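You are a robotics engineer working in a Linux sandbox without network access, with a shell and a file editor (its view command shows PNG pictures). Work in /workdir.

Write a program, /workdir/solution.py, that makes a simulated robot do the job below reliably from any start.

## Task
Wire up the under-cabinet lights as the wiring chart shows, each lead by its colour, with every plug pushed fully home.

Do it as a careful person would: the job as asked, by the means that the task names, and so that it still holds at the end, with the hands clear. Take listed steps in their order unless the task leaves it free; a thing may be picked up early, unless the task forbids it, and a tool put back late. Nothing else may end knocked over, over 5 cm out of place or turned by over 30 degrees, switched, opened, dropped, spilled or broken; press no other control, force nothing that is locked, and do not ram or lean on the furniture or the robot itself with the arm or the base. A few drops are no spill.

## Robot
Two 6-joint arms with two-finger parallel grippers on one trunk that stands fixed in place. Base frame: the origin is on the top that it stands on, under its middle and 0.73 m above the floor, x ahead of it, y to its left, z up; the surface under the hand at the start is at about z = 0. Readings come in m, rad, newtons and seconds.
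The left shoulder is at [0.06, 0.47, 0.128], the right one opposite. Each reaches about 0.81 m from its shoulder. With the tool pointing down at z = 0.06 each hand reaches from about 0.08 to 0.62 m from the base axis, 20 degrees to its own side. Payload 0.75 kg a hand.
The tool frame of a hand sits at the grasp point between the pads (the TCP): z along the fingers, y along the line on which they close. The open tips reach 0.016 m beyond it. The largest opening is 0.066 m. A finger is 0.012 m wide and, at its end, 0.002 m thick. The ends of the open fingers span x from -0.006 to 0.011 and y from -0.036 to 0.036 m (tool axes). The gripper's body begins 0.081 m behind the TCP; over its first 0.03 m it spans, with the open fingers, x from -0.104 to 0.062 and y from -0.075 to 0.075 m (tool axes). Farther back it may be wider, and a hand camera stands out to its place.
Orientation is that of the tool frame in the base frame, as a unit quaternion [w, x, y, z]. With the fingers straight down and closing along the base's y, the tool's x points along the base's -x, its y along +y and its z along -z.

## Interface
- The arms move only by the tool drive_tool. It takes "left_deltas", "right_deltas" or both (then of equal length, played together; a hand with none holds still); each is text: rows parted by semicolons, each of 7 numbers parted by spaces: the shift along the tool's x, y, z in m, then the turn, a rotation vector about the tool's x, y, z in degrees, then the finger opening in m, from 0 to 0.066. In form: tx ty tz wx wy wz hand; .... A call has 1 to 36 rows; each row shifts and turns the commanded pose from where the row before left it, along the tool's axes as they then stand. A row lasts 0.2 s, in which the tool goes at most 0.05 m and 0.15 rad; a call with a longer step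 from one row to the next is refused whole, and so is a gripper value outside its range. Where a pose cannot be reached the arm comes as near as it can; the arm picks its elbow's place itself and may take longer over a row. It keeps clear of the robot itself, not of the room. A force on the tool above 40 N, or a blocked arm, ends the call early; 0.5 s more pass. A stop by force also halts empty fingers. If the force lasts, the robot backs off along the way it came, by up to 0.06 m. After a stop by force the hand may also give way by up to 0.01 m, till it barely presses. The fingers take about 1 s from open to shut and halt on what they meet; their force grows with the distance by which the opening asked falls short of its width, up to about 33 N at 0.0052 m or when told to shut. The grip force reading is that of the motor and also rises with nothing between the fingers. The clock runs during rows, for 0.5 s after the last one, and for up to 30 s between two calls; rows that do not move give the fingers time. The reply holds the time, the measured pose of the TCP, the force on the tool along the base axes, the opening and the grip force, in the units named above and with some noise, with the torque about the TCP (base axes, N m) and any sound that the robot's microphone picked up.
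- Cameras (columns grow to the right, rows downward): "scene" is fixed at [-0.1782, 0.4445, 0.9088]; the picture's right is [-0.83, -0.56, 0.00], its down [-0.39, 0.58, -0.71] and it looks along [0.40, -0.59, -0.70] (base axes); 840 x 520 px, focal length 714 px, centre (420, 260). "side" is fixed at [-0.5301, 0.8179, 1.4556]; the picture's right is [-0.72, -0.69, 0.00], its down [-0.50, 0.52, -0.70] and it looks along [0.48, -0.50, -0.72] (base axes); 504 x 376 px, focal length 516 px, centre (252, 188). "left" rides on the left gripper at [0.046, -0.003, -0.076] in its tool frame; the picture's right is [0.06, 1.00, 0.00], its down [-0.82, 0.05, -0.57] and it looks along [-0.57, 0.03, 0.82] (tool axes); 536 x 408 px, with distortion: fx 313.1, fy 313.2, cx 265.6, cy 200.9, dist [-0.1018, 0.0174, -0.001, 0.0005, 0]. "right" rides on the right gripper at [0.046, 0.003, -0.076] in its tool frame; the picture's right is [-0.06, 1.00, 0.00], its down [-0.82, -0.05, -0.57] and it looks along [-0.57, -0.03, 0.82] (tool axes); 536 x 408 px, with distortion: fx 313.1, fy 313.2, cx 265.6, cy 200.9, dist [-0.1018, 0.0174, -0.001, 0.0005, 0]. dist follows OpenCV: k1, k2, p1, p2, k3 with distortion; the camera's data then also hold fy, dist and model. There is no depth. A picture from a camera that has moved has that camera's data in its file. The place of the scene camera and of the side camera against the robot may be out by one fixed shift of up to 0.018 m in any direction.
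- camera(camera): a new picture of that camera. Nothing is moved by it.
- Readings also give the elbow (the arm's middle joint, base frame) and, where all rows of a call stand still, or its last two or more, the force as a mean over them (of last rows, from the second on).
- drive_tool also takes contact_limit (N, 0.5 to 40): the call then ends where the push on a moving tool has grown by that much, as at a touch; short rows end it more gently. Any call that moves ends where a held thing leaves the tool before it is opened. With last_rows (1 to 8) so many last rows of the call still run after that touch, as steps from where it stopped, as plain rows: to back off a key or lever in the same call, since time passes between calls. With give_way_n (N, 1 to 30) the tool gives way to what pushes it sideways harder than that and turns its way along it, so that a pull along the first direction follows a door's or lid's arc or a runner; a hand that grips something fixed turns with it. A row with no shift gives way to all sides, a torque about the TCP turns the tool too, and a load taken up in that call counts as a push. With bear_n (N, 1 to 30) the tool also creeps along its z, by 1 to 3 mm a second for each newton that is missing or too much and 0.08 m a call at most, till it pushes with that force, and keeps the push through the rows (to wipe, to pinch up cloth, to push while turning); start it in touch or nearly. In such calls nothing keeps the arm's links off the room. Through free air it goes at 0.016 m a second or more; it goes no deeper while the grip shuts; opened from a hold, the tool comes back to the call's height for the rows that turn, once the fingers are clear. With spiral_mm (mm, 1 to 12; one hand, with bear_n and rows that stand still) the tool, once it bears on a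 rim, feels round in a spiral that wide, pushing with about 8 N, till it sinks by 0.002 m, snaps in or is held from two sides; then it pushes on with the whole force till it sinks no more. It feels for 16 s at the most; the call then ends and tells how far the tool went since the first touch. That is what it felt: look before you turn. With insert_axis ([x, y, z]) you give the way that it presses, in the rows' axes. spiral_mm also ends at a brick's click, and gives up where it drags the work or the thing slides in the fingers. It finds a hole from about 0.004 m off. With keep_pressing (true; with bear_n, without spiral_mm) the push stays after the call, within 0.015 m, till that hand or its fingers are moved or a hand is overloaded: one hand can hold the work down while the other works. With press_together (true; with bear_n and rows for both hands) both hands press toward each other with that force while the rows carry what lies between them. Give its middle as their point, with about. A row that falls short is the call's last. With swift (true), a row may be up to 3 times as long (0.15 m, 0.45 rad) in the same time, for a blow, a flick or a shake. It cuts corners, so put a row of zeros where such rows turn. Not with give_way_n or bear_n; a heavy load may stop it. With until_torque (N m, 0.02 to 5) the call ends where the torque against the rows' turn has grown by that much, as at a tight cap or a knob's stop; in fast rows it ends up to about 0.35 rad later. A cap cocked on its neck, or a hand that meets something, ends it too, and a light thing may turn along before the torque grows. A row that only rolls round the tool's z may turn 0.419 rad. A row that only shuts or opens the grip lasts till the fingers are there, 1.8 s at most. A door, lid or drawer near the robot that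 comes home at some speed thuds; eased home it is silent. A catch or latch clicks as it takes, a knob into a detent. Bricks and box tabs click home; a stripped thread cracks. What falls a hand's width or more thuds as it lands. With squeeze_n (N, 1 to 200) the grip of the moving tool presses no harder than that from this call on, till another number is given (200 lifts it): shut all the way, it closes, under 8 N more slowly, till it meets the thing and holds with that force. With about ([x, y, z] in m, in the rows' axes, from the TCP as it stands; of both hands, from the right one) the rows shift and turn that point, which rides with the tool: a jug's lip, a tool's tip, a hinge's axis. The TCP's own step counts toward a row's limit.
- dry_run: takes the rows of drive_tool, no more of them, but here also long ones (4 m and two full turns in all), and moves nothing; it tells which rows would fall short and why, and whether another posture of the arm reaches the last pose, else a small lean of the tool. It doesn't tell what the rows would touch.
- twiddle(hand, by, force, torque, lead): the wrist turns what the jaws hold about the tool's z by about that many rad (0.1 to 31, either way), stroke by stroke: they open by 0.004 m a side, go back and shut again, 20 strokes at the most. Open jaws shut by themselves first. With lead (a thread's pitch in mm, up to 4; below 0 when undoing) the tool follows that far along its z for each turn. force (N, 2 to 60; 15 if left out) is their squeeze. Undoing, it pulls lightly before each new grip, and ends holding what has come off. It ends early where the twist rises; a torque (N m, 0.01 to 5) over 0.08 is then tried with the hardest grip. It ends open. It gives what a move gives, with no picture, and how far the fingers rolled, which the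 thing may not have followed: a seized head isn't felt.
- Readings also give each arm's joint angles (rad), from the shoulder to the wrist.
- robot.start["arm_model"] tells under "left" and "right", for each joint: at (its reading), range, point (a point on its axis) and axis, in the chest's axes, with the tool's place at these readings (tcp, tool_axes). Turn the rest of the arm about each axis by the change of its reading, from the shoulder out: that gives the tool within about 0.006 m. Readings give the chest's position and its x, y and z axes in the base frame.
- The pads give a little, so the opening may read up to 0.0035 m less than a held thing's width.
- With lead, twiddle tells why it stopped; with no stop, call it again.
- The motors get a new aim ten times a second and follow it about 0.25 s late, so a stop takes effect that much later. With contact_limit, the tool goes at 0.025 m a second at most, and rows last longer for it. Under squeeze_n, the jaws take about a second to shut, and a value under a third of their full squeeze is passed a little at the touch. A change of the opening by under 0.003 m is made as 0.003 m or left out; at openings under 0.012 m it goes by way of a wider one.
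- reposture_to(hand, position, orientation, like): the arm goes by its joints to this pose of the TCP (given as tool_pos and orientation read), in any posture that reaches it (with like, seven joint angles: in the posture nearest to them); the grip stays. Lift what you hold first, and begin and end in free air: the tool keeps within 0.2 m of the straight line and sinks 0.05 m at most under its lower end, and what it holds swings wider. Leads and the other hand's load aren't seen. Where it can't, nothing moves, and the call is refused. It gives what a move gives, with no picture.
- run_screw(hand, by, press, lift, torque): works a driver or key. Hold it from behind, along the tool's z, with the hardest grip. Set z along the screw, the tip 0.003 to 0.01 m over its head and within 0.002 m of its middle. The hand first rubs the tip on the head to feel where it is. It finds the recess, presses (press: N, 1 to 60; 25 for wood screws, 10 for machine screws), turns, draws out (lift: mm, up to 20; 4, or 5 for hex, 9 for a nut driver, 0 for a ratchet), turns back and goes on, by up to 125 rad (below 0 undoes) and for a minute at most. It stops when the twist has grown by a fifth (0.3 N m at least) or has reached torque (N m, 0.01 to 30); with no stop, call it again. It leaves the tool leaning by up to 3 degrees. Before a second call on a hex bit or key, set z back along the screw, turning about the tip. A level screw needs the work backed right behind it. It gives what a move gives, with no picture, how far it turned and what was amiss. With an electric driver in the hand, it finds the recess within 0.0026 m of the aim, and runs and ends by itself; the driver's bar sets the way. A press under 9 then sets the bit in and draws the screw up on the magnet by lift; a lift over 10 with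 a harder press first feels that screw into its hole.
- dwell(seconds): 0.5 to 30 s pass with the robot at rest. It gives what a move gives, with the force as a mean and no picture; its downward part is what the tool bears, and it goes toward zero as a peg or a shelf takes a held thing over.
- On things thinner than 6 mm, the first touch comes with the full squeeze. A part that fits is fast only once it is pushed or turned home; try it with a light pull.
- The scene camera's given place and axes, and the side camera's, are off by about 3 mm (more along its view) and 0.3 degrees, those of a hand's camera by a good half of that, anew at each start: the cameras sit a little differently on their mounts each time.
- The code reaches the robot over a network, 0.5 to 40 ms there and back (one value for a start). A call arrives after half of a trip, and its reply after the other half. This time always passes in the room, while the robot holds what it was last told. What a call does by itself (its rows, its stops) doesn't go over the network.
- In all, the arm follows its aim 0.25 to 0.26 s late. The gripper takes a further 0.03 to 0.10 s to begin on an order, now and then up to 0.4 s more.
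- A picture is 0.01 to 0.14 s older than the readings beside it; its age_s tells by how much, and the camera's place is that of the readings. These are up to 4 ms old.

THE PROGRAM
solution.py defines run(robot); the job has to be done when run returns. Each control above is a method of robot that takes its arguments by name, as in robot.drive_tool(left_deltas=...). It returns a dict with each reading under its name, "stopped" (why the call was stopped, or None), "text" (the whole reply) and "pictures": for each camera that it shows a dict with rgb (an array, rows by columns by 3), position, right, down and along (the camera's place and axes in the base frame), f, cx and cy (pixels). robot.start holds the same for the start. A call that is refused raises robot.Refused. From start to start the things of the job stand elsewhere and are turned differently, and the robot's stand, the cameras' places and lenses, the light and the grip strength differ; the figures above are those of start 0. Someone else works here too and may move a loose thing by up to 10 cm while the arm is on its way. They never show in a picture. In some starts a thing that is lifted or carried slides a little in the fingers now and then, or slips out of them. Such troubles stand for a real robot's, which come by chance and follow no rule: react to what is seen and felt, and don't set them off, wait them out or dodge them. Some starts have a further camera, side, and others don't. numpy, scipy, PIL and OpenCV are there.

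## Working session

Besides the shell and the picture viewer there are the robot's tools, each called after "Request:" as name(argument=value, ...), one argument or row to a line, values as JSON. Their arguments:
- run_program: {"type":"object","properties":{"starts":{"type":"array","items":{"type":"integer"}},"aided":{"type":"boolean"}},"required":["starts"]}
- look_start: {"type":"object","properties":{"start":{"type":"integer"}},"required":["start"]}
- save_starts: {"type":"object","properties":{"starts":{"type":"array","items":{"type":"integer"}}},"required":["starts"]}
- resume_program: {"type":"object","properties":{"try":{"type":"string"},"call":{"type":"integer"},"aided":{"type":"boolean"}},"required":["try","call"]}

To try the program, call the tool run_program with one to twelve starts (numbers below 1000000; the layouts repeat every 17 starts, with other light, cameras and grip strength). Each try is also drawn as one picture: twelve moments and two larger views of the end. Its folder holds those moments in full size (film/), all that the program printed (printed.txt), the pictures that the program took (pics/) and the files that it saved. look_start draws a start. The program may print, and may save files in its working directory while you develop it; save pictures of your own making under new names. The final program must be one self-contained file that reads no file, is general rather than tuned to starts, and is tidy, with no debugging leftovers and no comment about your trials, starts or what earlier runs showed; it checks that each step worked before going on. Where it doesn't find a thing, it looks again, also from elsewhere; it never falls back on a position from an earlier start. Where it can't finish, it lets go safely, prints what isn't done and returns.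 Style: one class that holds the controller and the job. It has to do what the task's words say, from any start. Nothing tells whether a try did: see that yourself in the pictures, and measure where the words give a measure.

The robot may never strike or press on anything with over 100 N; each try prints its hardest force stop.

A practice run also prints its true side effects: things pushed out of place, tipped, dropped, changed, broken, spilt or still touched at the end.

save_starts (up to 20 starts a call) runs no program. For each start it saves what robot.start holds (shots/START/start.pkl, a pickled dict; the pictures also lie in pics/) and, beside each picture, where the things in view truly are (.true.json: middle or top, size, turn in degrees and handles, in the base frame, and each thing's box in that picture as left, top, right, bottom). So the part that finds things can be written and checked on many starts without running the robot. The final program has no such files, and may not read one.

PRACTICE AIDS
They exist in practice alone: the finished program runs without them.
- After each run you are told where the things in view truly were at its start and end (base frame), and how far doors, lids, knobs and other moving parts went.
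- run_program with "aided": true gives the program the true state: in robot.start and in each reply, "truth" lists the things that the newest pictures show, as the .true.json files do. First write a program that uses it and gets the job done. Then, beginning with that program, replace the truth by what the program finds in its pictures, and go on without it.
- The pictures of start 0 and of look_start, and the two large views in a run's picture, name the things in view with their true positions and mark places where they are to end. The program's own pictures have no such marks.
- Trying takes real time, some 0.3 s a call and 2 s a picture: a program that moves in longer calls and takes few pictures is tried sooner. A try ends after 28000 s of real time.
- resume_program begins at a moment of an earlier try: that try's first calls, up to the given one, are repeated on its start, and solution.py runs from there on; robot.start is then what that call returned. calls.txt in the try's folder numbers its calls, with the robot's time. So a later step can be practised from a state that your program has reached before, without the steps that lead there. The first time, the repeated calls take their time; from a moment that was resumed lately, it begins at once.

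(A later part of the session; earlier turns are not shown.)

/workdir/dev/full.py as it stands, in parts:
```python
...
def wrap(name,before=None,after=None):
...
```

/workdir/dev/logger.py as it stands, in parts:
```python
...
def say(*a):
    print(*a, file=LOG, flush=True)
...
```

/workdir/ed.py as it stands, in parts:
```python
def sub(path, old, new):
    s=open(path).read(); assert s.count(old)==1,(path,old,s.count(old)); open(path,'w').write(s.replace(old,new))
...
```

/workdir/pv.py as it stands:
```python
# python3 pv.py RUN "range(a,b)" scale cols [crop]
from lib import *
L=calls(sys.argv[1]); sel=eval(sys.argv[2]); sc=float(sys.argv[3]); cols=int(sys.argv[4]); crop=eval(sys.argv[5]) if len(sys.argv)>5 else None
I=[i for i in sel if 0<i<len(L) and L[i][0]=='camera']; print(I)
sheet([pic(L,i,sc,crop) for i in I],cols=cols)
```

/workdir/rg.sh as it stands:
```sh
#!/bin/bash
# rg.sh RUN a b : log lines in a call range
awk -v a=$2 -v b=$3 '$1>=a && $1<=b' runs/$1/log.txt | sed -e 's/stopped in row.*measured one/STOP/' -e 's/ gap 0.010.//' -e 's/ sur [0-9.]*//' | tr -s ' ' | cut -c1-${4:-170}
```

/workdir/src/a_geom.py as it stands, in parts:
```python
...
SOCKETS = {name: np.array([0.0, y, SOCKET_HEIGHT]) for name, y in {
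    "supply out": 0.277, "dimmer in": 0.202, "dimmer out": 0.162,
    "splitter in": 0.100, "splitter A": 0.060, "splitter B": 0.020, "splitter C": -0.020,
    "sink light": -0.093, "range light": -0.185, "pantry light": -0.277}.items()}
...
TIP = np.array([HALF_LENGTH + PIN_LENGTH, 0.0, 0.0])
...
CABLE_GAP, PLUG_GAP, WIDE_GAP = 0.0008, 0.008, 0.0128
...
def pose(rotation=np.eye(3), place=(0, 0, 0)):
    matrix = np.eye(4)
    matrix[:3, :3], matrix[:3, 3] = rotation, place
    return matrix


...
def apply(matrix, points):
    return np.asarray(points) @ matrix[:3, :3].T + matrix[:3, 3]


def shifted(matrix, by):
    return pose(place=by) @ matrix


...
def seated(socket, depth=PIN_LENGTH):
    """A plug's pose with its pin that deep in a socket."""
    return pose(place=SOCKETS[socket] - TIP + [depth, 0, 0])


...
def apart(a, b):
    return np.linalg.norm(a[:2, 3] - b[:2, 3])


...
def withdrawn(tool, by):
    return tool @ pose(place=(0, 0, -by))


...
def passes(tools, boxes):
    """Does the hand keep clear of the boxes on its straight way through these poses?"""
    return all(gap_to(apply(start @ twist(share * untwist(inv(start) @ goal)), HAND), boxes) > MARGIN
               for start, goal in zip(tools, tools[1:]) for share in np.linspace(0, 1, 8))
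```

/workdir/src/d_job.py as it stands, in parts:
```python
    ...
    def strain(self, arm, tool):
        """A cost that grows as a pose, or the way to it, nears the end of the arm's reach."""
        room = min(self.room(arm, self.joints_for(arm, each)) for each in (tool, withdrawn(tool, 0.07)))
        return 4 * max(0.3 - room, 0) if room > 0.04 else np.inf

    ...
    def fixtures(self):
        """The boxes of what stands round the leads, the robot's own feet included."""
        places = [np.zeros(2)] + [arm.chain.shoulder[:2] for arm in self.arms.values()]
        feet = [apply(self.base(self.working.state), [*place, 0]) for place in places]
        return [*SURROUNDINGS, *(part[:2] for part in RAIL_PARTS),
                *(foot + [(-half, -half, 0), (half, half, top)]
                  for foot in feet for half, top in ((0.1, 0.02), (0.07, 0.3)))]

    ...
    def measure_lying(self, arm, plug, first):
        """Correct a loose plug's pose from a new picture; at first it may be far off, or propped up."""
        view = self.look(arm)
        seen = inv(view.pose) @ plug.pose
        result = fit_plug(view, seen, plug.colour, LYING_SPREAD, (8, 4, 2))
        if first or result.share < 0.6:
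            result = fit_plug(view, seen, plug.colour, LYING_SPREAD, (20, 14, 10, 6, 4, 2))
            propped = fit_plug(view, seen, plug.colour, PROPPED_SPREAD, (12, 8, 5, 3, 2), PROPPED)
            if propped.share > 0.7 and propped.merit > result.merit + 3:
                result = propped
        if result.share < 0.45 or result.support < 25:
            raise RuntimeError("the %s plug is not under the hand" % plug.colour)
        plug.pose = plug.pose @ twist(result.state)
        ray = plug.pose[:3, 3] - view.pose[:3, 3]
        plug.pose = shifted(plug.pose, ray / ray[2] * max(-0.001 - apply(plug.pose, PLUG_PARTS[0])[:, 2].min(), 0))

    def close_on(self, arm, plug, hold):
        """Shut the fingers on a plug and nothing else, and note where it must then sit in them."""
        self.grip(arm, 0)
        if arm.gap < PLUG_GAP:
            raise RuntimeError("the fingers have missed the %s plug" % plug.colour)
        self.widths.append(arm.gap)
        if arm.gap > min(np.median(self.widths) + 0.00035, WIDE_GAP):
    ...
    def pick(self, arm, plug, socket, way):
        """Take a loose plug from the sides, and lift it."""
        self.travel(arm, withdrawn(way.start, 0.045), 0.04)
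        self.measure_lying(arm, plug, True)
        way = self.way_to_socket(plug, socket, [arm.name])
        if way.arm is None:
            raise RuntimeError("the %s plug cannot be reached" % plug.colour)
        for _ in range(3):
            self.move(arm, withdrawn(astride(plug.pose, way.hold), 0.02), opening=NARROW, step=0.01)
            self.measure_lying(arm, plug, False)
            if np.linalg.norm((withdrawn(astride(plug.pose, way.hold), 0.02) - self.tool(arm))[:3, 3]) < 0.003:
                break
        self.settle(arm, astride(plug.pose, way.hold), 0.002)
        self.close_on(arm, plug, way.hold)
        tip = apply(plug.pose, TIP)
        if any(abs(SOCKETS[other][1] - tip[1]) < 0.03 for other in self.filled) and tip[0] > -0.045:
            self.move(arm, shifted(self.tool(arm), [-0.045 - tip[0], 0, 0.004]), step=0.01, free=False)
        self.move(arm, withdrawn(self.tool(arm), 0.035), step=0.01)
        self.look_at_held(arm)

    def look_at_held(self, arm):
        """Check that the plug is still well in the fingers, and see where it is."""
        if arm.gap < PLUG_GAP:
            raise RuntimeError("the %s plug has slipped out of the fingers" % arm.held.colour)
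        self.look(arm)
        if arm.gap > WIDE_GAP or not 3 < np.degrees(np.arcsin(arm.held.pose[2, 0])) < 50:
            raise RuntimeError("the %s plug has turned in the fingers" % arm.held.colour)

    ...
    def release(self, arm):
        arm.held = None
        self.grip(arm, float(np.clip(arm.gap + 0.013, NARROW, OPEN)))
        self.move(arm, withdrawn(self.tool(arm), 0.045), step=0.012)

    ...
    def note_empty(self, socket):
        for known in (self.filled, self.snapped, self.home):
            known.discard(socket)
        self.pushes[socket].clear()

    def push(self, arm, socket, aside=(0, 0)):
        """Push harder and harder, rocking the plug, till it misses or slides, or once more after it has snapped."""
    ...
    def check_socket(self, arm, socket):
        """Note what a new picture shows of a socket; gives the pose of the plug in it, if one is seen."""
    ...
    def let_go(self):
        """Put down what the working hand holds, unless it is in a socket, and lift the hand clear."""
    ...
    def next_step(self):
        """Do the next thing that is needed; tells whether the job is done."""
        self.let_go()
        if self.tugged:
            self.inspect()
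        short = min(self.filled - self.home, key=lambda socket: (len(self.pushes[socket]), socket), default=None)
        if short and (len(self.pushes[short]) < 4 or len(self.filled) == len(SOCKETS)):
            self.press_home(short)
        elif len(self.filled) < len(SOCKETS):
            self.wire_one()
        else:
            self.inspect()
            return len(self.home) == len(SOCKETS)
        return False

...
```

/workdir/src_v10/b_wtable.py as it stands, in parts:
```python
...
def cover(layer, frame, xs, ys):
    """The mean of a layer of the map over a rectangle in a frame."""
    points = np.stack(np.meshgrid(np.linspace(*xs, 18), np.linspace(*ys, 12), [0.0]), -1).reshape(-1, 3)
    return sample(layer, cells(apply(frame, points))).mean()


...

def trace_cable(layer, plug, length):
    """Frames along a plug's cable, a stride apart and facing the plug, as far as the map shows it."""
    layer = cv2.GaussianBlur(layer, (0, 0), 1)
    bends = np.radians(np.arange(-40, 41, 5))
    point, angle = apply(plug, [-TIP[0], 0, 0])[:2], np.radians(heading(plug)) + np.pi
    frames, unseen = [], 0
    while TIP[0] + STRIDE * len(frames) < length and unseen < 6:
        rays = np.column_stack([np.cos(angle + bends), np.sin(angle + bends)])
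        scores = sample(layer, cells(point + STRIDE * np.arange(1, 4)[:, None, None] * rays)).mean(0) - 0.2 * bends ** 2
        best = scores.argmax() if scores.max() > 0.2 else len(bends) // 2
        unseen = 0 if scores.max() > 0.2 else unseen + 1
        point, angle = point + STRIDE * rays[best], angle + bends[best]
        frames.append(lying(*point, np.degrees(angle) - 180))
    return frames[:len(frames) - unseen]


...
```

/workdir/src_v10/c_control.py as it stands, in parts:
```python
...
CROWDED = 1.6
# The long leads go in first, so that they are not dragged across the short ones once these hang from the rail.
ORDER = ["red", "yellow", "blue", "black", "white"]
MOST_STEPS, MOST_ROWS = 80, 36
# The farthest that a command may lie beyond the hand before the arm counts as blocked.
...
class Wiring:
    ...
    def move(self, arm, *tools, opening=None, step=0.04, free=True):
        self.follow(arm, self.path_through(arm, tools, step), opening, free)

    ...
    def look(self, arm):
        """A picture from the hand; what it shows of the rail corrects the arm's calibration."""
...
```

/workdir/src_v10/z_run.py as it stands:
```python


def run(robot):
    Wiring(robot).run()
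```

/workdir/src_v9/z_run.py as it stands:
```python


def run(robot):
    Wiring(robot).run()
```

```bash
cd /workdir; cat dev/full.py; cat dev/faults.py; cat dev/resume.py; cat build.py; cat ed.py
```

```text
import functools, traceback, os, re
FITS=[]; PF=[]; VIEWS=open('views.pkl','wb')
_fit=fit; _fit_plug=fit_plug
def fit(*a,**k):
    r=_fit(*a,**k); FITS.append(r); del FITS[:-5]; return r
def fit_plug(*a,**k):
    r=_fit_plug(*a,**k); PF.append(r); return r
def mm(v): return '['+' '.join('%.1f'%(x*1e3) for x in v)+']'
def dg(v): return '['+' '.join('%.1f'%x for x in np.degrees(v))+']'
def ps(P): return '(%.0f,%.0f,%.0f)'%(P[0,3]*1e3,P[1,3]*1e3,heading(P))
def fs(f): return '%s %s sh %.2f sup %.0f'%(mm(f.state[:3]),dg(f.state[3:]),f.share,f.support)
def wrap(name,before=None,after=None):
    f=getattr(Wiring,name)
    @functools.wraps(f)
    def g(s,*a,**k):
        if before: before(s,*a,**k)
        try: o=f(s,*a,**k)
        except RuntimeError as e:
            if not hasattr(e,'said'): say(s.robot.n,'TROUBLE in',name,e); e.said=1
            raise
        if after: after(s,o,*a,**k)
        return o
    setattr(Wiring,name,g)
def a_look(s,v,arm):
    x=FITS[-1]; t=''
    if arm.held:
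        t=' held '+' | '.join(fs(h) for h in PF)
        if getattr(s,'sock',None): t+=' tip '+mm(s.tip(arm,s.sock))+' ang '+dg(untwist(s.tool(arm)@arm.held.pose)[3:])
    del PF[:]
    say(s.robot.n,'  look',arm.name[0],int(v.located),'sh %.2f sup %.0f sur %.1f'%(x.share,x.support,x.surprise)+t)
    pickle.dump((s.robot.n,Record(pose=v.pose,mount=s.mount(arm),tool=s.tool(arm),base=s.base(arm.state),filled=set(s.filled),gap=arm.gap,arm=arm.name,held=arm.held and Record(**vars(arm.held)),sock=getattr(s,'sock',None))),VIEWS); VIEWS.flush()
wrap('look',lambda s,a:PF.clear(),a_look)
def a_move(s,o,arm,*T,**k):
    say(s.robot.n,'  move',arm.name[0],'to',mm(T[-1][:3,3]),'err',mm((s.tool(arm)-T[-1])[:3,3]),'F',arm.force,'gap %.4f'%arm.gap,'sag',mm(arm.sag))
wrap('move',after=a_move)
def a_follow(s,o,arm,*a,**k):
    if getattr(s,'hauling',0): say(s.robot.n,'  haul',mm(s.tool(arm)[:3,3]),'lag',mm(backward(arm.chain,arm.command)-arm.joints),'F',arm.force,'gap %.4f'%arm.gap)
wrap('follow',after=a_follow)
wrap('haul',lambda s,*a:setattr(s,'hauling',1),lambda s,o,*a:(setattr(s,'hauling',0),o or say(s.robot.n,'SNAG'),len(a)==4 and not a[0].held and (say(s.robot.n,'TOP'),s.robot.camera(camera='scene'))))
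def a_drive(s,o,arm,*a,**k):
    if getattr(s,'pushing',None) and arm.held: say(s.robot.n,'  push',o or '','tip',mm(s.tip(arm,s.sock)),'ang',dg(untwist(s.tool(arm)@arm.held.pose)[3:]),'cmd',mm((arm.command-arm.read)[:3,3]),'F',arm.force,'gap %.4f'%arm.gap)
wrap('drive',after=a_drive)
wrap('push',lambda s,*a:setattr(s,'pushing',1),lambda s,o,*a:(setattr(s,'pushing',0),say(s.robot.n,'PUSHED',a[1],a[1] in s.home)))
def mosaic(s,tag):
    t=s.table; im=np.full(t.taken.shape+(3,),128,np.float32); im[~np.isfinite(t.distance)]=90
    for c,rgb in dict(red=(0,0,255),blue=(255,0,0),yellow=(0,255,255),white=(255,255,255),black=(0,0,0)).items():
        a=t.leads[c][...,None]; im=im*(1-a)+a*np.array(rgb)
    im=np.ascontiguousarray(im.clip(0,255).astype(np.uint8))
    for p in s.loose:
        a,b=cells(apply(p.pose,[(0,0,0),(0.03,0,0)])).round().astype(int); cv2.line(im,tuple(a.tolist()),tuple(b.tolist()),(0,255,0),1)
    cv2.imwrite('map_%04d_%s.png'%(s.robot.n,tag),im[::-1,::-1])
wrap('survey',after=lambda s,o:(mosaic(s,'s'),say(s.robot.n,'SURVEY',' '.join('%s%s%.2f'%(p.colour[:3],ps(p.pose),p.score) for p in sorted(s.loose,key=lambda p:p.colour)))))
wrap('choose',after=lambda s,o:(setattr(s,'sock',None),o[0] and say(s.robot.n,'CHOOSE',o[0].colour,ps(o[0].pose),o[1])))
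def ws(w): return 'none' if w.cost==np.inf else '%s tilt %.0f %s cost %.1f crowd %.1f'%(w.arm.name,np.degrees(np.arcsin(w.hold[0,2])),mm(w.hold[:3,3]),w.cost,w.crowding)
wrap('way_to_socket',after=lambda s,w,plug,*a:say(s.robot.n,'PLAN',plug.colour,ps(plug.pose),ws(w),' '.join('%.0f/%.0f'%(100*a,100*b) for a,b in plug.clutter.values())))
wrap('way_to_shift',after=lambda s,w,plugs,cable,ideal:(mosaic(s,'d'),say(s.robot.n,'DRAW',plugs[0].colour,ps(plugs[0].pose),'cable %d ideal %.0f'%(23+4*len(cable),ideal*1e3),*((mm(w.start[:3,3]),'->',mm(w.end[:3,3]),ws(w)) if w else ('TROUBLE impossible',)))))
wrap('restate_command',after=lambda s,o,a:say(s.robot.n,'RESYNC'))
wrap('measure_lying',after=lambda s,o,arm,plug,first:say(s.robot.n,'  lying',ps(plug.pose),'z %.1f'%(plug.pose[2,3]*1e3),' | '.join(fs(h) for h in PF)))
wrap('check_socket',after=lambda s,o,arm,sock:say(s.robot.n,'DEPTH',sock,(lambda f:'%.1f sh %.2f sup %.0f'%(10+f.state[0]*1e3,f.share,f.support))(PF[-1]),'home' if sock in s.home else 'SHORT' if sock in s.filled else 'EMPTY'))
wrap('plug_in',lambda s,arm,sock,*a:setattr(s,'sock',sock))
wrap('press_home',lambda s,sock:(setattr(s,'sock',sock),say(s.robot.n,'PRESS',sock)))
def dump(s):
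    s.hauling=s.pushing=0
    pickle.dump({k:v for k,v in vars(s).items() if k not in('robot','now','table')},open('state_%d.pkl'%s.robot.n,'wb'))
wrap('next_step',dump)
wrap('hidden_plug',after=lambda s,o,*a:say(s.robot.n,'HIDDEN',o.colour,ps(o.pose)))
for n in ('pinch_cable','wire_one','pick','look_closely','lift_out','shift_clear','let_go','next_step'): wrap(n)
def run(robot):
    r=Logger(robot); t=time.process_time()
    number=int(re.findall(r'start(\d+)',os.getcwd())[-1])
    if os.path.exists('/workdir/dev/variant.py') or 'variant' in globals(): globals().get('variant',lambda n:None)(number)
    w=Wiring(r)
    try: w.run()
    except Exception: say(traceback.format_exc()); print(traceback.format_exc()[-200:])
    r.camera(camera='scene')
    say('END',len(w.home),len(w.filled),'calls',r.n,'clock',w.now['clock'],'cpu %.0f'%(time.process_time()-t))

import functools, traceback, os, re
FITS=[]; PF=[]; VIEWS=open('views.pkl','wb')
_fit=fit; _fit_plug=fit_plug
def fit(*a,**k):
    r=_fit(*a,**k); FITS.append(r); del FITS[:-5]; return r
def fit_plug(*a,**k):
    r=_fit_plug(*a,**k); PF.append(r); return r
def mm(v): return '['+' '.join('%.1f'%(x*1e3) for x in v)+']'
def dg(v): return '['+' '.join('%.1f'%x for x in np.degrees(v))+']'
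def ps(P): return '(%.0f,%.0f,%.0f)'%(P[0,3]*1e3,P[1,3]*1e3,heading(P))
def fs(f): return '%s %s sh %.2f sup %.0f'%(mm(f.state[:3]),dg(f.state[3:]),f.share,f.support)
def wrap(name,before=None,after=None):
    f=getattr(Wiring,name)
    @functools.wraps(f)
    def g(s,*a,**k):
        if before: before(s,*a,**k)
        try: o=f(s,*a,**k)
        except RuntimeError as e:
            if not hasattr(e,'said'): say(s.robot.n,'TROUBLE in',name,e); e.said=1
            raise
        if after: after(s,o,*a,**k)
        return o
    setattr(Wiring,name,g)
def a_look(s,v,arm):
    x=FITS[-1]; t=''
    if arm.held:
        t=' held '+' | '.join(fs(h) for h in PF)
        if getattr(s,'sock',None): t+=' tip '+mm(s.tip(arm,s.sock))+' ang '+dg(untwist(s.tool(arm)@arm.held.pose)[3:])
    del PF[:]
    say(s.robot.n,'  look',arm.name[0],int(v.located),'sh %.2f sup %.0f sur %.1f'%(x.share,x.support,x.surprise)+t)
    pickle.dump((s.robot.n,Record(pose=v.pose,mount=s.mount(arm),tool=s.tool(arm),base=s.base(arm.state),filled=set(s.filled),gap=arm.gap,arm=arm.name,held=arm.held and Record(**vars(arm.held)),sock=getattr(s,'sock',None))),VIEWS); VIEWS.flush()
wrap('look',lambda s,a:PF.clear(),a_look)
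def a_move(s,o,arm,*T,**k):
    say(s.robot.n,'  move',arm.name[0],'to',mm(T[-1][:3,3]),'err',mm((s.tool(arm)-T[-1])[:3,3]),'F',arm.force,'gap %.4f'%arm.gap,'sag',mm(arm.sag))
wrap('move',after=a_move)
def a_follow(s,o,arm,*a,**k):
    if getattr(s,'hauling',0): say(s.robot.n,'  haul',mm(s.tool(arm)[:3,3]),'lag',mm(backward(arm.chain,arm.command)-arm.joints),'F',arm.force,'gap %.4f'%arm.gap)
wrap('follow',after=a_follow)
wrap('haul',lambda s,*a:setattr(s,'hauling',1),lambda s,o,*a:(setattr(s,'hauling',0),o or say(s.robot.n,'SNAG'),len(a)==4 and not a[0].held and (say(s.robot.n,'TOP'),s.robot.camera(camera='scene'))))
def a_drive(s,o,arm,*a,**k):
    if getattr(s,'pushing',None) and arm.held: say(s.robot.n,'  push',o or '','tip',mm(s.tip(arm,s.sock)),'ang',dg(untwist(s.tool(arm)@arm.held.pose)[3:]),'cmd',mm((arm.command-arm.read)[:3,3]),'F',arm.force,'gap %.4f'%arm.gap)
wrap('drive',after=a_drive)
wrap('push',lambda s,*a:setattr(s,'pushing',1),lambda s,o,*a:(setattr(s,'pushing',0),say(s.robot.n,'PUSHED',a[1],a[1] in s.home)))
def mosaic(s,tag):
    t=s.table; im=np.full(t.taken.shape+(3,),128,np.float32); im[~np.isfinite(t.distance)]=90
    for c,rgb in dict(red=(0,0,255),blue=(255,0,0),yellow=(0,255,255),white=(255,255,255),black=(0,0,0)).items():
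        a=t.leads[c][...,None]; im=im*(1-a)+a*np.array(rgb)
    im=np.ascontiguousarray(im.clip(0,255).astype(np.uint8))
    for p in s.loose:
        a,b=cells(apply(p.pose,[(0,0,0),(0.03,0,0)])).round().astype(int); cv2.line(im,tuple(a.tolist()),tuple(b.tolist()),(0,255,0),1)
    cv2.imwrite('map_%04d_%s.png'%(s.robot.n,tag),im[::-1,::-1])
wrap('survey',after=lambda s,o:(mosaic(s,'s'),say(s.robot.n,'SURVEY',' '.join('%s%s%.2f'%(p.colour[:3],ps(p.pose),p.score) for p in sorted(s.loose,key=lambda p:p.colour)))))
wrap('choose',after=lambda s,o:(setattr(s,'sock',None),o[0] and say(s.robot.n,'CHOOSE',o[0].colour,ps(o[0].pose),o[1])))
def ws(w): return 'none' if w.cost==np.inf else '%s tilt %.0f %s cost %.1f crowd %.1f'%(w.arm.name,np.degrees(np.arcsin(w.hold[0,2])),mm(w.hold[:3,3]),w.cost,w.crowding)
wrap('way_to_socket',after=lambda s,w,plug,*a:say(s.robot.n,'PLAN',plug.colour,ps(plug.pose),ws(w),' '.join('%.0f/%.0f'%(100*a,100*b) for a,b in plug.clutter.values())))
wrap('way_to_shift',after=lambda s,w,plugs,cable,ideal:(mosaic(s,'d'),say(s.robot.n,'DRAW',plugs[0].colour,ps(plugs[0].pose),'cable %d ideal %.0f'%(23+4*len(cable),ideal*1e3),*((mm(w.start[:3,3]),'->',mm(w.end[:3,3]),ws(w)) if w else ('TROUBLE impossible',)))))
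wrap('restate_command',after=lambda s,o,a:say(s.robot.n,'RESYNC'))
wrap('measure_lying',after=lambda s,o,arm,plug,first:say(s.robot.n,'  lying',ps(plug.pose),'z %.1f'%(plug.pose[2,3]*1e3),' | '.join(fs(h) for h in PF)))
wrap('check_socket',after=lambda s,o,arm,sock:say(s.robot.n,'DEPTH',sock,(lambda f:'%.1f sh %.2f sup %.0f'%(10+f.state[0]*1e3,f.share,f.support))(PF[-1]),'home' if sock in s.home else 'SHORT' if sock in s.filled else 'EMPTY'))
wrap('plug_in',lambda s,arm,sock,*a:setattr(s,'sock',sock))
wrap('press_home',lambda s,sock:(setattr(s,'sock',sock),say(s.robot.n,'PRESS',sock)))
def dump(s):
    s.hauling=s.pushing=0
    pickle.dump({k:v for k,v in vars(s).items() if k not in('robot','now','table')},open('state_%d.pkl'%s.robot.n,'wb'))
wrap('next_step',dump)
wrap('hidden_plug',after=lambda s,o,*a:say(s.robot.n,'HIDDEN',o.colour,ps(o.pose)))
for n in ('pinch_cable','wire_one','pick','look_closely','lift_out','shift_clear','let_go','next_step'): wrap(n)
def run(robot):
    r=Logger(robot); t=time.process_time()
    number=int(re.findall(r'start(\d+)',os.getcwd())[-1])
    if os.path.exists('/workdir/dev/variant.py') or 'variant' in globals(): globals().get('variant',lambda n:None)(number)
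    w=Wiring(r)
    try: w.run()
    except Exception: say(traceback.format_exc()); print(traceback.format_exc()[-200:])
    r.camera(camera='scene')
    say('END',len(w.home),len(w.filled),'calls',r.n,'clock',w.now['clock'],'cpu %.0f'%(time.process_time()-t))

RNG=None; COUNT=Counter(); PLAN={}
def variant(n):
    global RNG
    RNG=np.random.default_rng(n)
    PLAN.update(drop=set(RNG.choice(10,2,replace=False).tolist()), loosen=set(RNG.choice(12,3,replace=False).tolist()),
                cable={0} if n%3==0 else set(), move=set(RNG.choice(8,1).tolist()))
    say('FAULTS',PLAN)
_init=Wiring.__init__
def init(s,robot):
    if RNG.random()<0.5: robot.start['pictures'].pop('side',None); say('FAULT no side')
    _init(s,robot)
Wiring.__init__=init
_haul=Wiring.haul
def haul(s,arm,*tools):
    kind='plug' if arm.held else 'cable'; k=COUNT[kind]; COUNT[kind]+=1
    s.fault=None
    if kind=='plug' and k in PLAN['drop']: s.fault=['drop',int(RNG.integers(1,5))]
    elif kind=='plug' and k in PLAN['loosen']: s.fault=['loosen',int(RNG.integers(1,5))]
    elif kind=='cable' and k in PLAN['cable']: s.fault=['drop',int(RNG.integers(3,12))]
    try: return _haul(s,arm,*tools)
    finally: s.fault=None
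Wiring.haul=haul
_drive=Wiring.drive
def drive(s,arm,path,opening=None):
    f=getattr(s,'fault',None)
    o=_drive(s,arm,path,opening)
    if f and not o:
        f[1]-=1
        if f[1]==0:
            key=arm.name+'_deltas'; say(s.robot.n,'FAULT',f[0],mm(s.tool(arm)[:3,3]))
            if f[0]=='drop':
                s.robot.drive_tool(**{key:'0 0 0 0 0 0 0.03;0 0 0 0 0 0 0.03'})
                s.now=s.robot.drive_tool(**{key:'0 0 0 0 0 0 0;0 0 0 0 0 0 0'}); s.take_readings(arm)
                if RNG.random()<0.6:
                    arm.command, arm.adrift, s.tugged = arm.read, True, True
                    return 'the held thing has left the tool'
            else:
                s.robot.drive_tool(**{key:'0 0 0 0 0 0 0;0 0 0 0 0 0 0','squeeze_n':1})
                s.robot.drive_tool(**{key:'0 0 -0.015 0 0 0 0;0 0 0 0 0 0 0;0 0 0.015 0 0 0 0;0 0 0 0 0 0 0'})
                s.now=s.robot.drive_tool(**{key:'0 0 0 0 0 0 0;0 0 0 0 0 0 0','squeeze_n':200}); s.take_readings(arm)
    return o
Wiring.drive=drive
_pick=Wiring.pick
def pick(s,arm,plug,socket,way):
    plugs=s.loose_plugs(plug.colour)
    if len(plugs)==2:
        k=COUNT['pick']; COUNT['pick']+=1
        if k in {m%5 for m in PLAN['move']}:
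            say(s.robot.n,'FAULT move',plug.colour); cost=s.free_spots
            s.free_spots=lambda ps,l:((RNG.random()+20*abs(abs(sp[1,3]-plug.pose[1,3])-0.08),sp) for c,sp in cost(ps,l))
            try: s.shift_clear(*plugs)
            finally: del s.free_spots
            s.use(arm.name)
    return _pick(s,arm,plug,socket,way)
Wiring.pick=pick

import functools, traceback, os, re
FITS=[]; PF=[]; VIEWS=open('views.pkl','wb')
_fit=fit; _fit_plug=fit_plug
def fit(*a,**k):
    r=_fit(*a,**k); FITS.append(r); del FITS[:-5]; return r
def fit_plug(*a,**k):
    r=_fit_plug(*a,**k); PF.append(r); return r
def mm(v): return '['+' '.join('%.1f'%(x*1e3) for x in v)+']'
def dg(v): return '['+' '.join('%.1f'%x for x in np.degrees(v))+']'
def ps(P): return '(%.0f,%.0f,%.0f)'%(P[0,3]*1e3,P[1,3]*1e3,heading(P))
def fs(f): return '%s %s sh %.2f sup %.0f'%(mm(f.state[:3]),dg(f.state[3:]),f.share,f.support)
def wrap(name,before=None,after=None):
    f=getattr(Wiring,name)
    @functools.wraps(f)
    def g(s,*a,**k):
        if before: before(s,*a,**k)
        try: o=f(s,*a,**k)
        except RuntimeError as e:
            if not hasattr(e,'said'): say(s.robot.n,'TROUBLE in',name,e); e.said=1
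            raise
        if after: after(s,o,*a,**k)
        return o
    setattr(Wiring,name,g)
def a_look(s,v,arm):
    x=FITS[-1]; t=''
    if arm.held:
        t=' held '+' | '.join(fs(h) for h in PF)
        if getattr(s,'sock',None): t+=' tip '+mm(s.tip(arm,s.sock))+' ang '+dg(untwist(s.tool(arm)@arm.held.pose)[3:])
    del PF[:]
    say(s.robot.n,'  look',arm.name[0],int(v.located),'sh %.2f sup %.0f sur %.1f'%(x.share,x.support,x.surprise)+t)
    pickle.dump((s.robot.n,Record(pose=v.pose,mount=s.mount(arm),tool=s.tool(arm),base=s.base(arm.state),filled=set(s.filled),gap=arm.gap,arm=arm.name,held=arm.held and Record(**vars(arm.held)),sock=getattr(s,'sock',None))),VIEWS); VIEWS.flush()
wrap('look',lambda s,a:PF.clear(),a_look)
def a_move(s,o,arm,*T,**k):
    say(s.robot.n,'  move',arm.name[0],'to',mm(T[-1][:3,3]),'err',mm((s.tool(arm)-T[-1])[:3,3]),'F',arm.force,'gap %.4f'%arm.gap,'sag',mm(arm.sag))
wrap('move',after=a_move)
def a_follow(s,o,arm,*a,**k):
    if getattr(s,'hauling',0): say(s.robot.n,'  haul',mm(s.tool(arm)[:3,3]),'lag',mm(backward(arm.chain,arm.command)-arm.joints),'F',arm.force,'gap %.4f'%arm.gap)
wrap('follow',after=a_follow)
wrap('haul',lambda s,*a:setattr(s,'hauling',1),lambda s,o,*a:(setattr(s,'hauling',0),o or say(s.robot.n,'SNAG'),len(a)==4 and not a[0].held and (say(s.robot.n,'TOP'),s.robot.camera(camera='scene'))))
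def a_drive(s,o,arm,*a,**k):
    if getattr(s,'pushing',None) and arm.held: say(s.robot.n,'  push',o or '','tip',mm(s.tip(arm,s.sock)),'ang',dg(untwist(s.tool(arm)@arm.held.pose)[3:]),'cmd',mm((arm.command-arm.read)[:3,3]),'F',arm.force,'gap %.4f'%arm.gap)
wrap('drive',after=a_drive)
wrap('push',lambda s,*a:setattr(s,'pushing',1),lambda s,o,*a:(setattr(s,'pushing',0),say(s.robot.n,'PUSHED',a[1],a[1] in s.home)))
def mosaic(s,tag):
    t=s.table; im=np.full(t.taken.shape+(3,),128,np.float32); im[~np.isfinite(t.distance)]=90
    for c,rgb in dict(red=(0,0,255),blue=(255,0,0),yellow=(0,255,255),white=(255,255,255),black=(0,0,0)).items():
        a=t.leads[c][...,None]; im=im*(1-a)+a*np.array(rgb)
    im=np.ascontiguousarray(im.clip(0,255).astype(np.uint8))
    for p in s.loose:
        a,b=cells(apply(p.pose,[(0,0,0),(0.03,0,0)])).round().astype(int); cv2.line(im,tuple(a.tolist()),tuple(b.tolist()),(0,255,0),1)
    cv2.imwrite('map_%04d_%s.png'%(s.robot.n,tag),im[::-1,::-1])
wrap('survey',after=lambda s,o:(mosaic(s,'s'),say(s.robot.n,'SURVEY',' '.join('%s%s%.2f'%(p.colour[:3],ps(p.pose),p.score) for p in sorted(s.loose,key=lambda p:p.colour)))))
wrap('choose',after=lambda s,o:(setattr(s,'sock',None),o[0] and say(s.robot.n,'CHOOSE',o[0].colour,ps(o[0].pose),o[1])))
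def ws(w): return 'none' if w.cost==np.inf else '%s tilt %.0f %s cost %.1f crowd %.1f'%(w.arm.name,np.degrees(np.arcsin(w.hold[0,2])),mm(w.hold[:3,3]),w.cost,w.crowding)
wrap('way_to_socket',after=lambda s,w,plug,*a:say(s.robot.n,'PLAN',plug.colour,ps(plug.pose),ws(w),' '.join('%.0f/%.0f'%(100*a,100*b) for a,b in plug.clutter.values())))
wrap('way_to_shift',after=lambda s,w,plugs,cable,ideal:(mosaic(s,'d'),say(s.robot.n,'DRAW',plugs[0].colour,ps(plugs[0].pose),'cable %d ideal %.0f'%(23+4*len(cable),ideal*1e3),*((mm(w.start[:3,3]),'->',mm(w.end[:3,3]),ws(w)) if w else ('TROUBLE impossible',)))))
wrap('restate_command',after=lambda s,o,a:say(s.robot.n,'RESYNC'))
wrap('measure_lying',after=lambda s,o,arm,plug,first:say(s.robot.n,'  lying',ps(plug.pose),'z %.1f'%(plug.pose[2,3]*1e3),' | '.join(fs(h) for h in PF)))
wrap('check_socket',after=lambda s,o,arm,sock:say(s.robot.n,'DEPTH',sock,(lambda f:'%.1f sh %.2f sup %.0f'%(10+f.state[0]*1e3,f.share,f.support))(PF[-1]),'home' if sock in s.home else 'SHORT' if sock in s.filled else 'EMPTY'))
wrap('plug_in',lambda s,arm,sock,*a:setattr(s,'sock',sock))
wrap('press_home',lambda s,sock:(setattr(s,'sock',sock),say(s.robot.n,'PRESS',sock)))
def dump(s):
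    s.hauling=s.pushing=0
    pickle.dump({k:v for k,v in vars(s).items() if k not in('robot','now','table')},open('state_%d.pkl'%s.robot.n,'wb'))
wrap('next_step',dump)
wrap('hidden_plug',after=lambda s,o,*a:say(s.robot.n,'HIDDEN',o.colour,ps(o.pose)))
for n in ('pinch_cable','wire_one','pick','look_closely','lift_out','shift_clear','let_go','next_step'): wrap(n)
def run(robot):
    r=Logger(robot); t=time.process_time()
    number=int(re.findall(r'start(\d+)',os.getcwd())[-1])
    if os.path.exists('/workdir/dev/variant.py') or 'variant' in globals(): globals().get('variant',lambda n:None)(number)
    w=Wiring(r)
    try: w.run()
    except Exception: say(traceback.format_exc()); print(traceback.format_exc()[-200:])
    r.camera(camera='scene')
    say('END',len(w.home),len(w.filled),'calls',r.n,'clock',w.now['clock'],'cpu %.0f'%(time.process_time()-t))

def run(robot):
    r=Logger(robot); t=time.process_time()
    w=Wiring.__new__(Wiring); vars(w).update(pickle.load(open(open('/workdir/dev/resume.txt').read().strip(),'rb')))
    w.robot,w.now,w.table=r,robot.start,blank_map(); Wiring.find_rail=lambda s:True
    global MOST_STEPS; MOST_STEPS=25
    try: w.run()
    except Exception: say(traceback.format_exc()); print(traceback.format_exc()[-200:])
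    r.camera(camera='scene')
    say('END',len(w.home),len(w.filled),'calls',r.n,'clock',w.now['clock'],'cpu %.0f'%(time.process_time()-t))
import sys,glob
s=''.join(open(f).read() for f in sorted(glob.glob('src/[a-y]_*.py')))
if len(sys.argv)>1: s+=open('dev/logger.py').read()+open(sys.argv[1]).read()
else: s+=open('src/z_run.py').read()
open('solution.py','w').write(s); compile(s,'solution.py','exec')
def sub(path, old, new):
    s=open(path).read(); assert s.count(old)==1,(path,old,s.count(old)); open(path,'w').write(s.replace(old,new))
def between(path,a,b,new):
    s=open(path).read(); i=s.index(a); j=s.index(b,i) if b else len(s); open(path,'w').write(s[:i]+new+s[j:])
A,B,T,C,D='src/a_geom.py','src/b_vision.py','src/b_wtable.py','src/c_control.py','src/d_job.py'
```

```bash
cd /workdir; ./rg.sh 029_start402 614 645 190 | grep -v haul; python3 pv.py 029_start402 "[614,616,618,620,622,623,624,625,626,627,628,629,636,637,638,639,640]" 0.8 3 | tail -1
```

```text
614 look r 1 sh 0.87 sup 127
614 SURVEY whi(-102,198,36)0.76
614 CHOOSE white (-102,198,36) dimmer out
615 move r to [-102.0 198.0 110.0] err [3.6 -0.9 -0.9] F [ -9.5 -12.1 -3. ] gap 0.0660 sag [-2.8 -13.3 -11.6 9.8 9.9 -2.7]
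616 look r 1 sh 0.90 sup 107
616 PLAN white (-104,197,36) right tilt 25 [-7.0 0.0 13.1] cost 0.8 crowd 0.1 9/0 1/0 17/0 0/0 19/2
617 move r to [-125.1 181.7 59.9] err [1.7 -1.0 0.0] F [-2.8 -5.4 1. ] gap 0.0400 sag [-2.2 -14.1 -10.4 16.5 7.3 -9.4]
618 look r 1 sh 0.92 sup 63
618 lying (-102,198,33) z 7.5 [1.7 -0.4 1.9] [-13.8 1.5 -3.0] sh 0.97 sup 143 | [1.7 -0.4 1.9] [-13.8 1.5 -3.0] sh 0.97 sup 141 | [2.1 -0.3 1.5] [-15.7 1.4 -3.1] sh 0.97 sup 143
618 PLAN white (-102,198,33) right tilt 25 [-7.0 0.0 13.1] cost 0.8 crowd 0.1 9/0 1/0 17/0 0/0 19/2
619 move r to [-115.8 191.5 38.9] err [-0.2 0.9 -0.0] F [-3.8 -8.2 0.7] gap 0.0240 sag [-3.8 -15.9 -7.5 18.7 4.5 -13.4]
620 look r 1 sh 0.53 sup 18
620 lying (-102,198,32) z 7.6 [0.3 -0.1 0.1] [-1.9 -0.1 -0.4] sh 0.97 sup 140
621 move r to [-108.4 195.5 20.8] err [-0.3 1.5 -0.1] F [-4.2 -9.5 2.7] gap 0.0240 sag [-4.9 -17.8 -4.4 18.4 3.5 -12.4]
623 move r to [-122.3 192.3 52.7] err [-0.2 -0.4 -0.2] F [ 4.3 7.7 -3.5] sag [-4.2 -18.4 -3.1 14.5 0.9 -6.2]
624 look r 1 sh 0.59 sup 16 held [8.6 -0.0 -0.8] [-0.1 -1.2 0.5] sh 0.89 sup 125
633 move r to [-57.4 162.1 40.6] err [-0.3 -0.2 0.9] F [1.3 2.5 3. ] sag [-6.5 -13.4 -9.5 11.2 3.1 -8.2]
634 look r 0 sh 0.00 sup 0 held [8.4 0.0 -0.7] [-0.1 -1.2 0.8] sh 0.97 sup 135 tip [-20.8 -0.5 0.5] ang [0.0 -0.0 0.3]
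635 move r to [-46.2 162.2 40.4] err [-0.1 0.5 -0.7] F [-5.8 -8.8 -0.3] sag [-7.7 -13.8 -11.3 15.2 6.4 -8.8]
636 look r 0 sh 0.67 sup 3 held [8.4 -0.0 -0.7] [-0.1 -1.1 0.8] sh 0.97 sup 134 tip [-8.8 0.8 -0.4] ang [0.0 -0.3 0.3]
637 move r to [-40.2 162.2 40.5] err [-1.2 1.2 -0.2] F [-6.9 -7.6 -0.4] sag [-9.6 -13.9 -11.8 15.3 7.6 -12.1]
638 look r 0 sh 0.60 sup 3 held [8.4 -0.0 -0.8] [-0.1 -1.2 0.7] sh 0.97 sup 134 tip [-4.0 1.4 -0.1] ang [0.2 -0.1 -0.1]
639 move r to [-40.3 162.2 40.5] err [0.1 0.2 -0.3] F [-3.7 -4.8 0. ] sag [-9.4 -14.6 -10.9 14.0 7.4 -12.5]
640 look r 0 sh 0.74 sup 4 held [8.4 -0.0 -0.7] [-0.1 -1.1 0.7] sh 0.96 sup 133 tip [-2.9 0.4 -0.2] ang [0.1 0.1 -0.1]
641 move r to [-33.3 162.2 40.4] err [-1.4 0.2 0.4] F [-8.9 -9.4 1.2] sag [-9.4 -14.6 -10.9 14.0 7.4 -12.5]
642 look r 0 sh 0.70 sup 9 held [8.1 -0.1 -1.0] [-0.1 0.7 0.2] sh 0.97 sup 133 tip [2.4 -0.4 -0.6] ang [0.2 1.9 -0.7]
643 push tip [5.0 -0.2 -2.7] ang [-0.3 0.0 -0.0] cmd [15.6 -10.1 9.8] F [-7.4 -0.7 1.4]
644 look r 0 sh 0.58 sup 9 held [8.0 -0.1 -0.2] [0.0 -2.4 -0.2] sh 0.96 sup 133 tip [5.0 -0.3 -0.5] ang [-0.1 -3.3 -0.3]
645 push tip [6.5 -0.2 -2.7] ang [-0.3 2.2 0.5] cmd [25.4 -16.9 11.1] F [-12.2 -5.6 -3.8]
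[614, 616, 618, 620, 624, 636, 638, 640]
```

View /workdir/v/s.png

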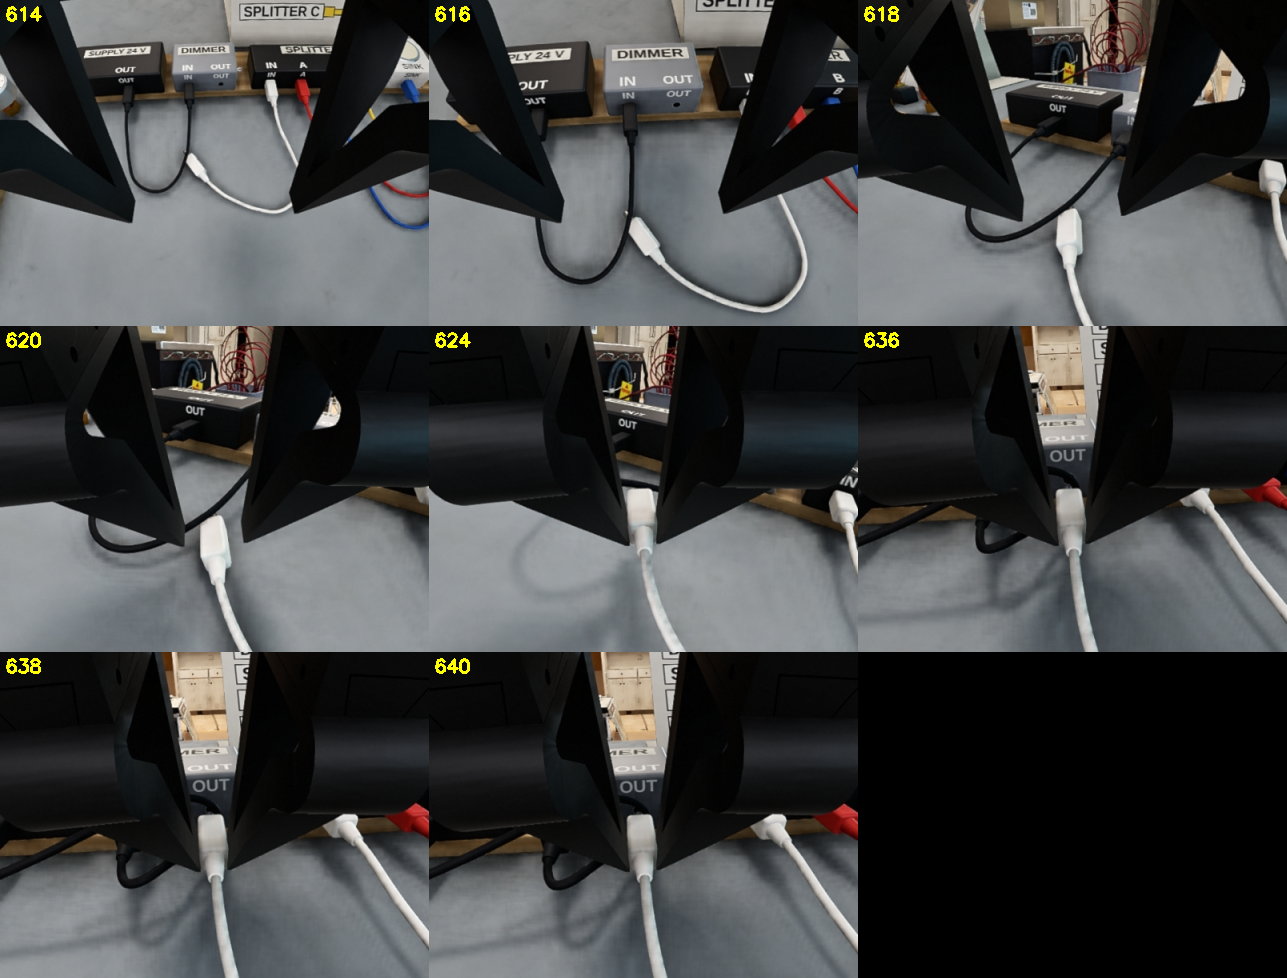

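```bash
cd /workdir; cp -r src src_v11; for d in runs/0[12][0-9]_start*; do [ -f $d/log.txt ] && grep " PRESS " $d/log.txt | cut -d' ' -f3- | sort | uniq -c | awk -v d=$d '$1>=2{print d,$0}'; done | tail -40; ls runs/*/log.txt | wc -l
```

```text
runs/015_start185      35 dimmer in
runs/015_start185       2 dimmer out
runs/028_start363       3 dimmer in
runs/029_start396      63 dimmer out
runs/029_start402      66 dimmer out
130
```

```bash
cd /workdir; cat > p1.py <<'EOF'
from ed import *
sub(C,'''# The long leads go in first, so that they are not dragged across the short ones once these hang from the rail.
ORDER = ["red", "yellow", "blue", "black", "white"]
MOST_STEPS, MOST_ROWS = 80, 36''','''# The long leads go in first, and the rest from there outward, so that none is dragged across or between hanging ones.
ORDER = ["red", "yellow", "blue", "white", "black"]
MOST_STEPS, MOST_ROWS, MOST_PUSHES = 80, 36, 4''')
sub(T,'''def trace_cable(layer, plug, length):''','''def overlaid(table, plug):
    """Does another lead lie over or against a loose plug's pin?"""
    foreign = np.maximum(table.taken - table.leads[plug.colour], 0)
    return max(cover(foreign, plug.pose, (0.008, 0.034), (side * 0.005, side * 0.014)) for side in (1, -1)) > 0.05


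def trace_cable(layer, plug, length):''')
sub(D,'''        tip = apply(plug.pose, TIP)
        if any(abs(SOCKETS[other][1] - tip[1]) < 0.03 for other in self.filled) and tip[0] > -0.045:
            self.move(arm, shifted(self.tool(arm), [-0.045 - tip[0], 0, 0.004]), step=0.01, free=False)
        self.move(arm, withdrawn(self.tool(arm), 0.035), step=0.01)
        self.look_at_held(arm)
''','''        self.draw_back(arm, plug)
        self.move(arm, withdrawn(self.tool(arm), 0.035), step=0.01)
        self.look_at_held(arm)

    def draw_back(self, arm, plug):
        """Slide a plug that has just been gripped out from under a seated plug or a cable, so as not to lift these."""
        tip, tool = apply(plug.pose, TIP), self.tool(arm)
        if any(abs(SOCKETS[other][1] - tip[1]) < 0.03 for other in self.filled) and tip[0] > -0.045:
            self.move(arm, shifted(tool, [-0.045 - tip[0], 0, 0.004]), step=0.01, free=False)
        elif overlaid(self.table, plug):
            clear = shifted(tool, np.r_[-0.03 * plug.pose[:2, 0], 0.002])
            if passes([clear, withdrawn(clear, 0.035)], self.fixtures()) and self.strain(arm, clear) < np.inf:
                self.move(arm, clear, step=0.008, free=False)
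''')
sub(D,'''        self.look(arm)
        self.push(arm, socket)
        self.release(arm)
        self.check_socket(arm, socket)
''','''        self.look(arm)
        if measured is not None and apart(measured, seated(socket)) > 0.0015 and len(self.pushes[socket]) > MOST_PUSHES:
            self.pull_out(arm, socket)
        else:
            self.push(arm, socket)
            self.release(arm)
            self.check_socket(arm, socket)

    def pull_out(self, arm, socket):
        """Unplug a plug that will not go home and lay it down, which frees a cable that is pinched behind it."""
        self.tugged = True
        for by in (0.02, 0.035, 0.05):
            self.move(arm, shifted(self.tool(arm), [-by, 0, 0]), step=0.006, free=False)
            if arm.gap < PLUG_GAP or self.tip(arm, socket)[0] < 0:
                break
        self.look_at_held(arm)
        if self.tip(arm, socket)[0] < 0:
            self.note_empty(socket)
        self.let_go()
''')
sub(D,'len(self.pushes[short]) < 4 or','len(self.pushes[short]) <= MOST_PUSHES or')
EOF
python3 p1.py
for f in dev/full.py dev/faults.py dev/resume.py; do python3 - $f <<'EOF'
import sys
f=sys.argv[1]; s=open(f).read()
add='''wrap('draw_back',lambda s,arm,plug:say(s.robot.n,'OVER',plug.colour,overlaid(s.table,plug),'%.3f'%max(cover(np.maximum(s.table.taken-s.table.leads[plug.colour],0),plug.pose,(0.008,0.034),(side*0.005,side*0.014)) for side in (1,-1))))
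wrap('pull_out',lambda s,arm,sock:say(s.robot.n,'PULL',sock))
'''
s=s.replace("wrap('next_step',dump)\n","wrap('next_step',dump)\n"+add); open(f,'w').write(s)
EOF
done
ls runs/029_start396/state_* | sort -t_ -k3 -n | sed -n 14,24p; ls runs/029_start402/state_* | sort -t_ -k3 -n | sed -n 12,20p; head -5 runs/029_start396/calls.txt; cat dev/logger.py; cat dev/resume.txt
```

```text
runs/029_start396/state_662.pkl
runs/029_start396/state_714.pkl
runs/029_start396/state_749.pkl
runs/029_start396/state_800.pkl
runs/029_start396/state_835.pkl
runs/029_start396/state_870.pkl
runs/029_start396/state_904.pkl
runs/029_start396/state_942.pkl
runs/029_start396/state_981.pkl
runs/029_start396/state_1018.pkl
runs/029_start396/state_1054.pkl
runs/029_start402/state_533.pkl
runs/029_start402/state_577.pkl
runs/029_start402/state_612.pkl
runs/029_start402/state_666.pkl
runs/029_start402/state_699.pkl
runs/029_start402/state_732.pkl
runs/029_start402/state_765.pkl
runs/029_start402/state_809.pkl
runs/029_start402/state_845.pkl
1 2.0 s drive_tool
2 6.0 s drive_tool
3 6.1 s camera
4 14.3 s drive_tool
5 14.3 s camera


import pickle, time
np.set_printoptions(precision=4, suppress=True, linewidth=170)
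LOG = open('log.txt', 'w')
def say(*a):
    print(*a, file=LOG, flush=True)
class Logger:
    def __init__(s, robot):
        s.r = robot; s.start = robot.start; s.Refused = robot.Refused; s.f = open('calls_000.pkl', 'wb'); s.n = 0; s.truth = robot.start.get('truth')
        pickle.dump(('start', {}, robot.start), s.f)
    def __getattr__(s, name):
        def call(**k):
            o = getattr(s.r, name)(**k); s.n += 1
            if s.n%80==0: s.f = open('calls_%03d.pkl'%(s.n//80), 'wb')
            pickle.dump((name, k, o), s.f); s.f.flush()
            if o.get('truth'): s.truth = o['truth']
            extra = [l for l in o['text'].split('\n') if not l.startswith(('left_', 'right_', 'chest', 'clock', 'left joints allow', 'right joints allow', 'stops so far'))]
            if name not in ('camera','dry_run') and (extra or o['stopped']): say('   call', s.n, name, {a: b for a, b in k.items() if 'deltas' not in a}, o['stopped'], extra)
            return o
        return call
/workdir/runs/026_start345/state_835.pkl
```

```bash
cd /workdir; python3 build.py dev/resume.py; echo /workdir/runs/029_start396/state_749.pkl > dev/resume.txt
```

```text
(no output)
```

Request:
resume_program(
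  try="029_start396",
  call=749,
  aided=true,
)

```text
start 396: the program ran to its end; ended at 1073 s after 68 calls; force stops 0; side effects: none; picture: runs/030_start396/film.png
truly, at the start (base frame, m): black lead middle [0.274, -0.059, 0.003]; black plug middle [0.349, -0.088, 0.006], turned -130.0 degrees; black plug middle [0.316, -0.128, 0.006], turned -130.0 degrees; white lead middle [0.303, 0.092, 0.003]; white plug middle [0.381, 0.115, 0.006], turned -92.0 degrees; white plug middle [0.379, 0.063, 0.006], turned -92.0 degrees; red lead middle [0.278, -0.453, 0.002]; red plug middle [0.386, -0.42, 0.006], turned -86.0 degrees; red plug middle [0.389, -0.472, 0.006], turned -86.0 degrees; blue lead middle [0.269, -0.163, 0.002]; blue plug middle [0.379, -0.186, 0.006], turned -115.0 degrees; blue plug middle [0.357, -0.233, 0.006], turned -115.0 degrees; yellow lead middle [0.301, -0.321, 0.002]; yellow plug middle [0.406, -0.279, 0.006], turned -81.0 degrees; yellow plug middle [0.413, -0.33, 0.006], turned -81.0 degrees; hot water header middle [0.409, 0.527, 0.026], turned -90.0 degrees
truly, at the end (base frame, m): black lead middle [0.366, 0.008, 0.016]; black plug middle [0.441, 0.045, 0.026], turned -90.0 degrees; black plug middle [0.441, -0.03, 0.026], turned -90.0 degrees; white lead middle [0.366, -0.103, 0.015]; white plug middle [0.441, -0.07, 0.026], turned -90.0 degrees; white plug middle [0.441, -0.132, 0.026], turned -90.0 degrees; red lead middle [0.352, -0.294, 0.011]; red plug middle [0.441, -0.172, 0.026], turned -89.0 degrees; red plug middle [0.441, -0.417, 0.026], turned -90.0 degrees; blue lead middle [0.334, -0.271, 0.012]; blue plug middle [0.441, -0.212, 0.026], turned -90.0 degrees; blue plug middle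 [0.441, -0.325, 0.026], turned -90.0 degrees; yellow lead middle [0.355, -0.38, 0.012]; yellow plug middle [0.441, -0.252, 0.026], turned -89.0 degrees; yellow plug middle [0.441, -0.509, 0.026], turned -90.0 degrees; blue handled valve middle [0.389, 0.298, 0.03], turned -86.0 degrees
```

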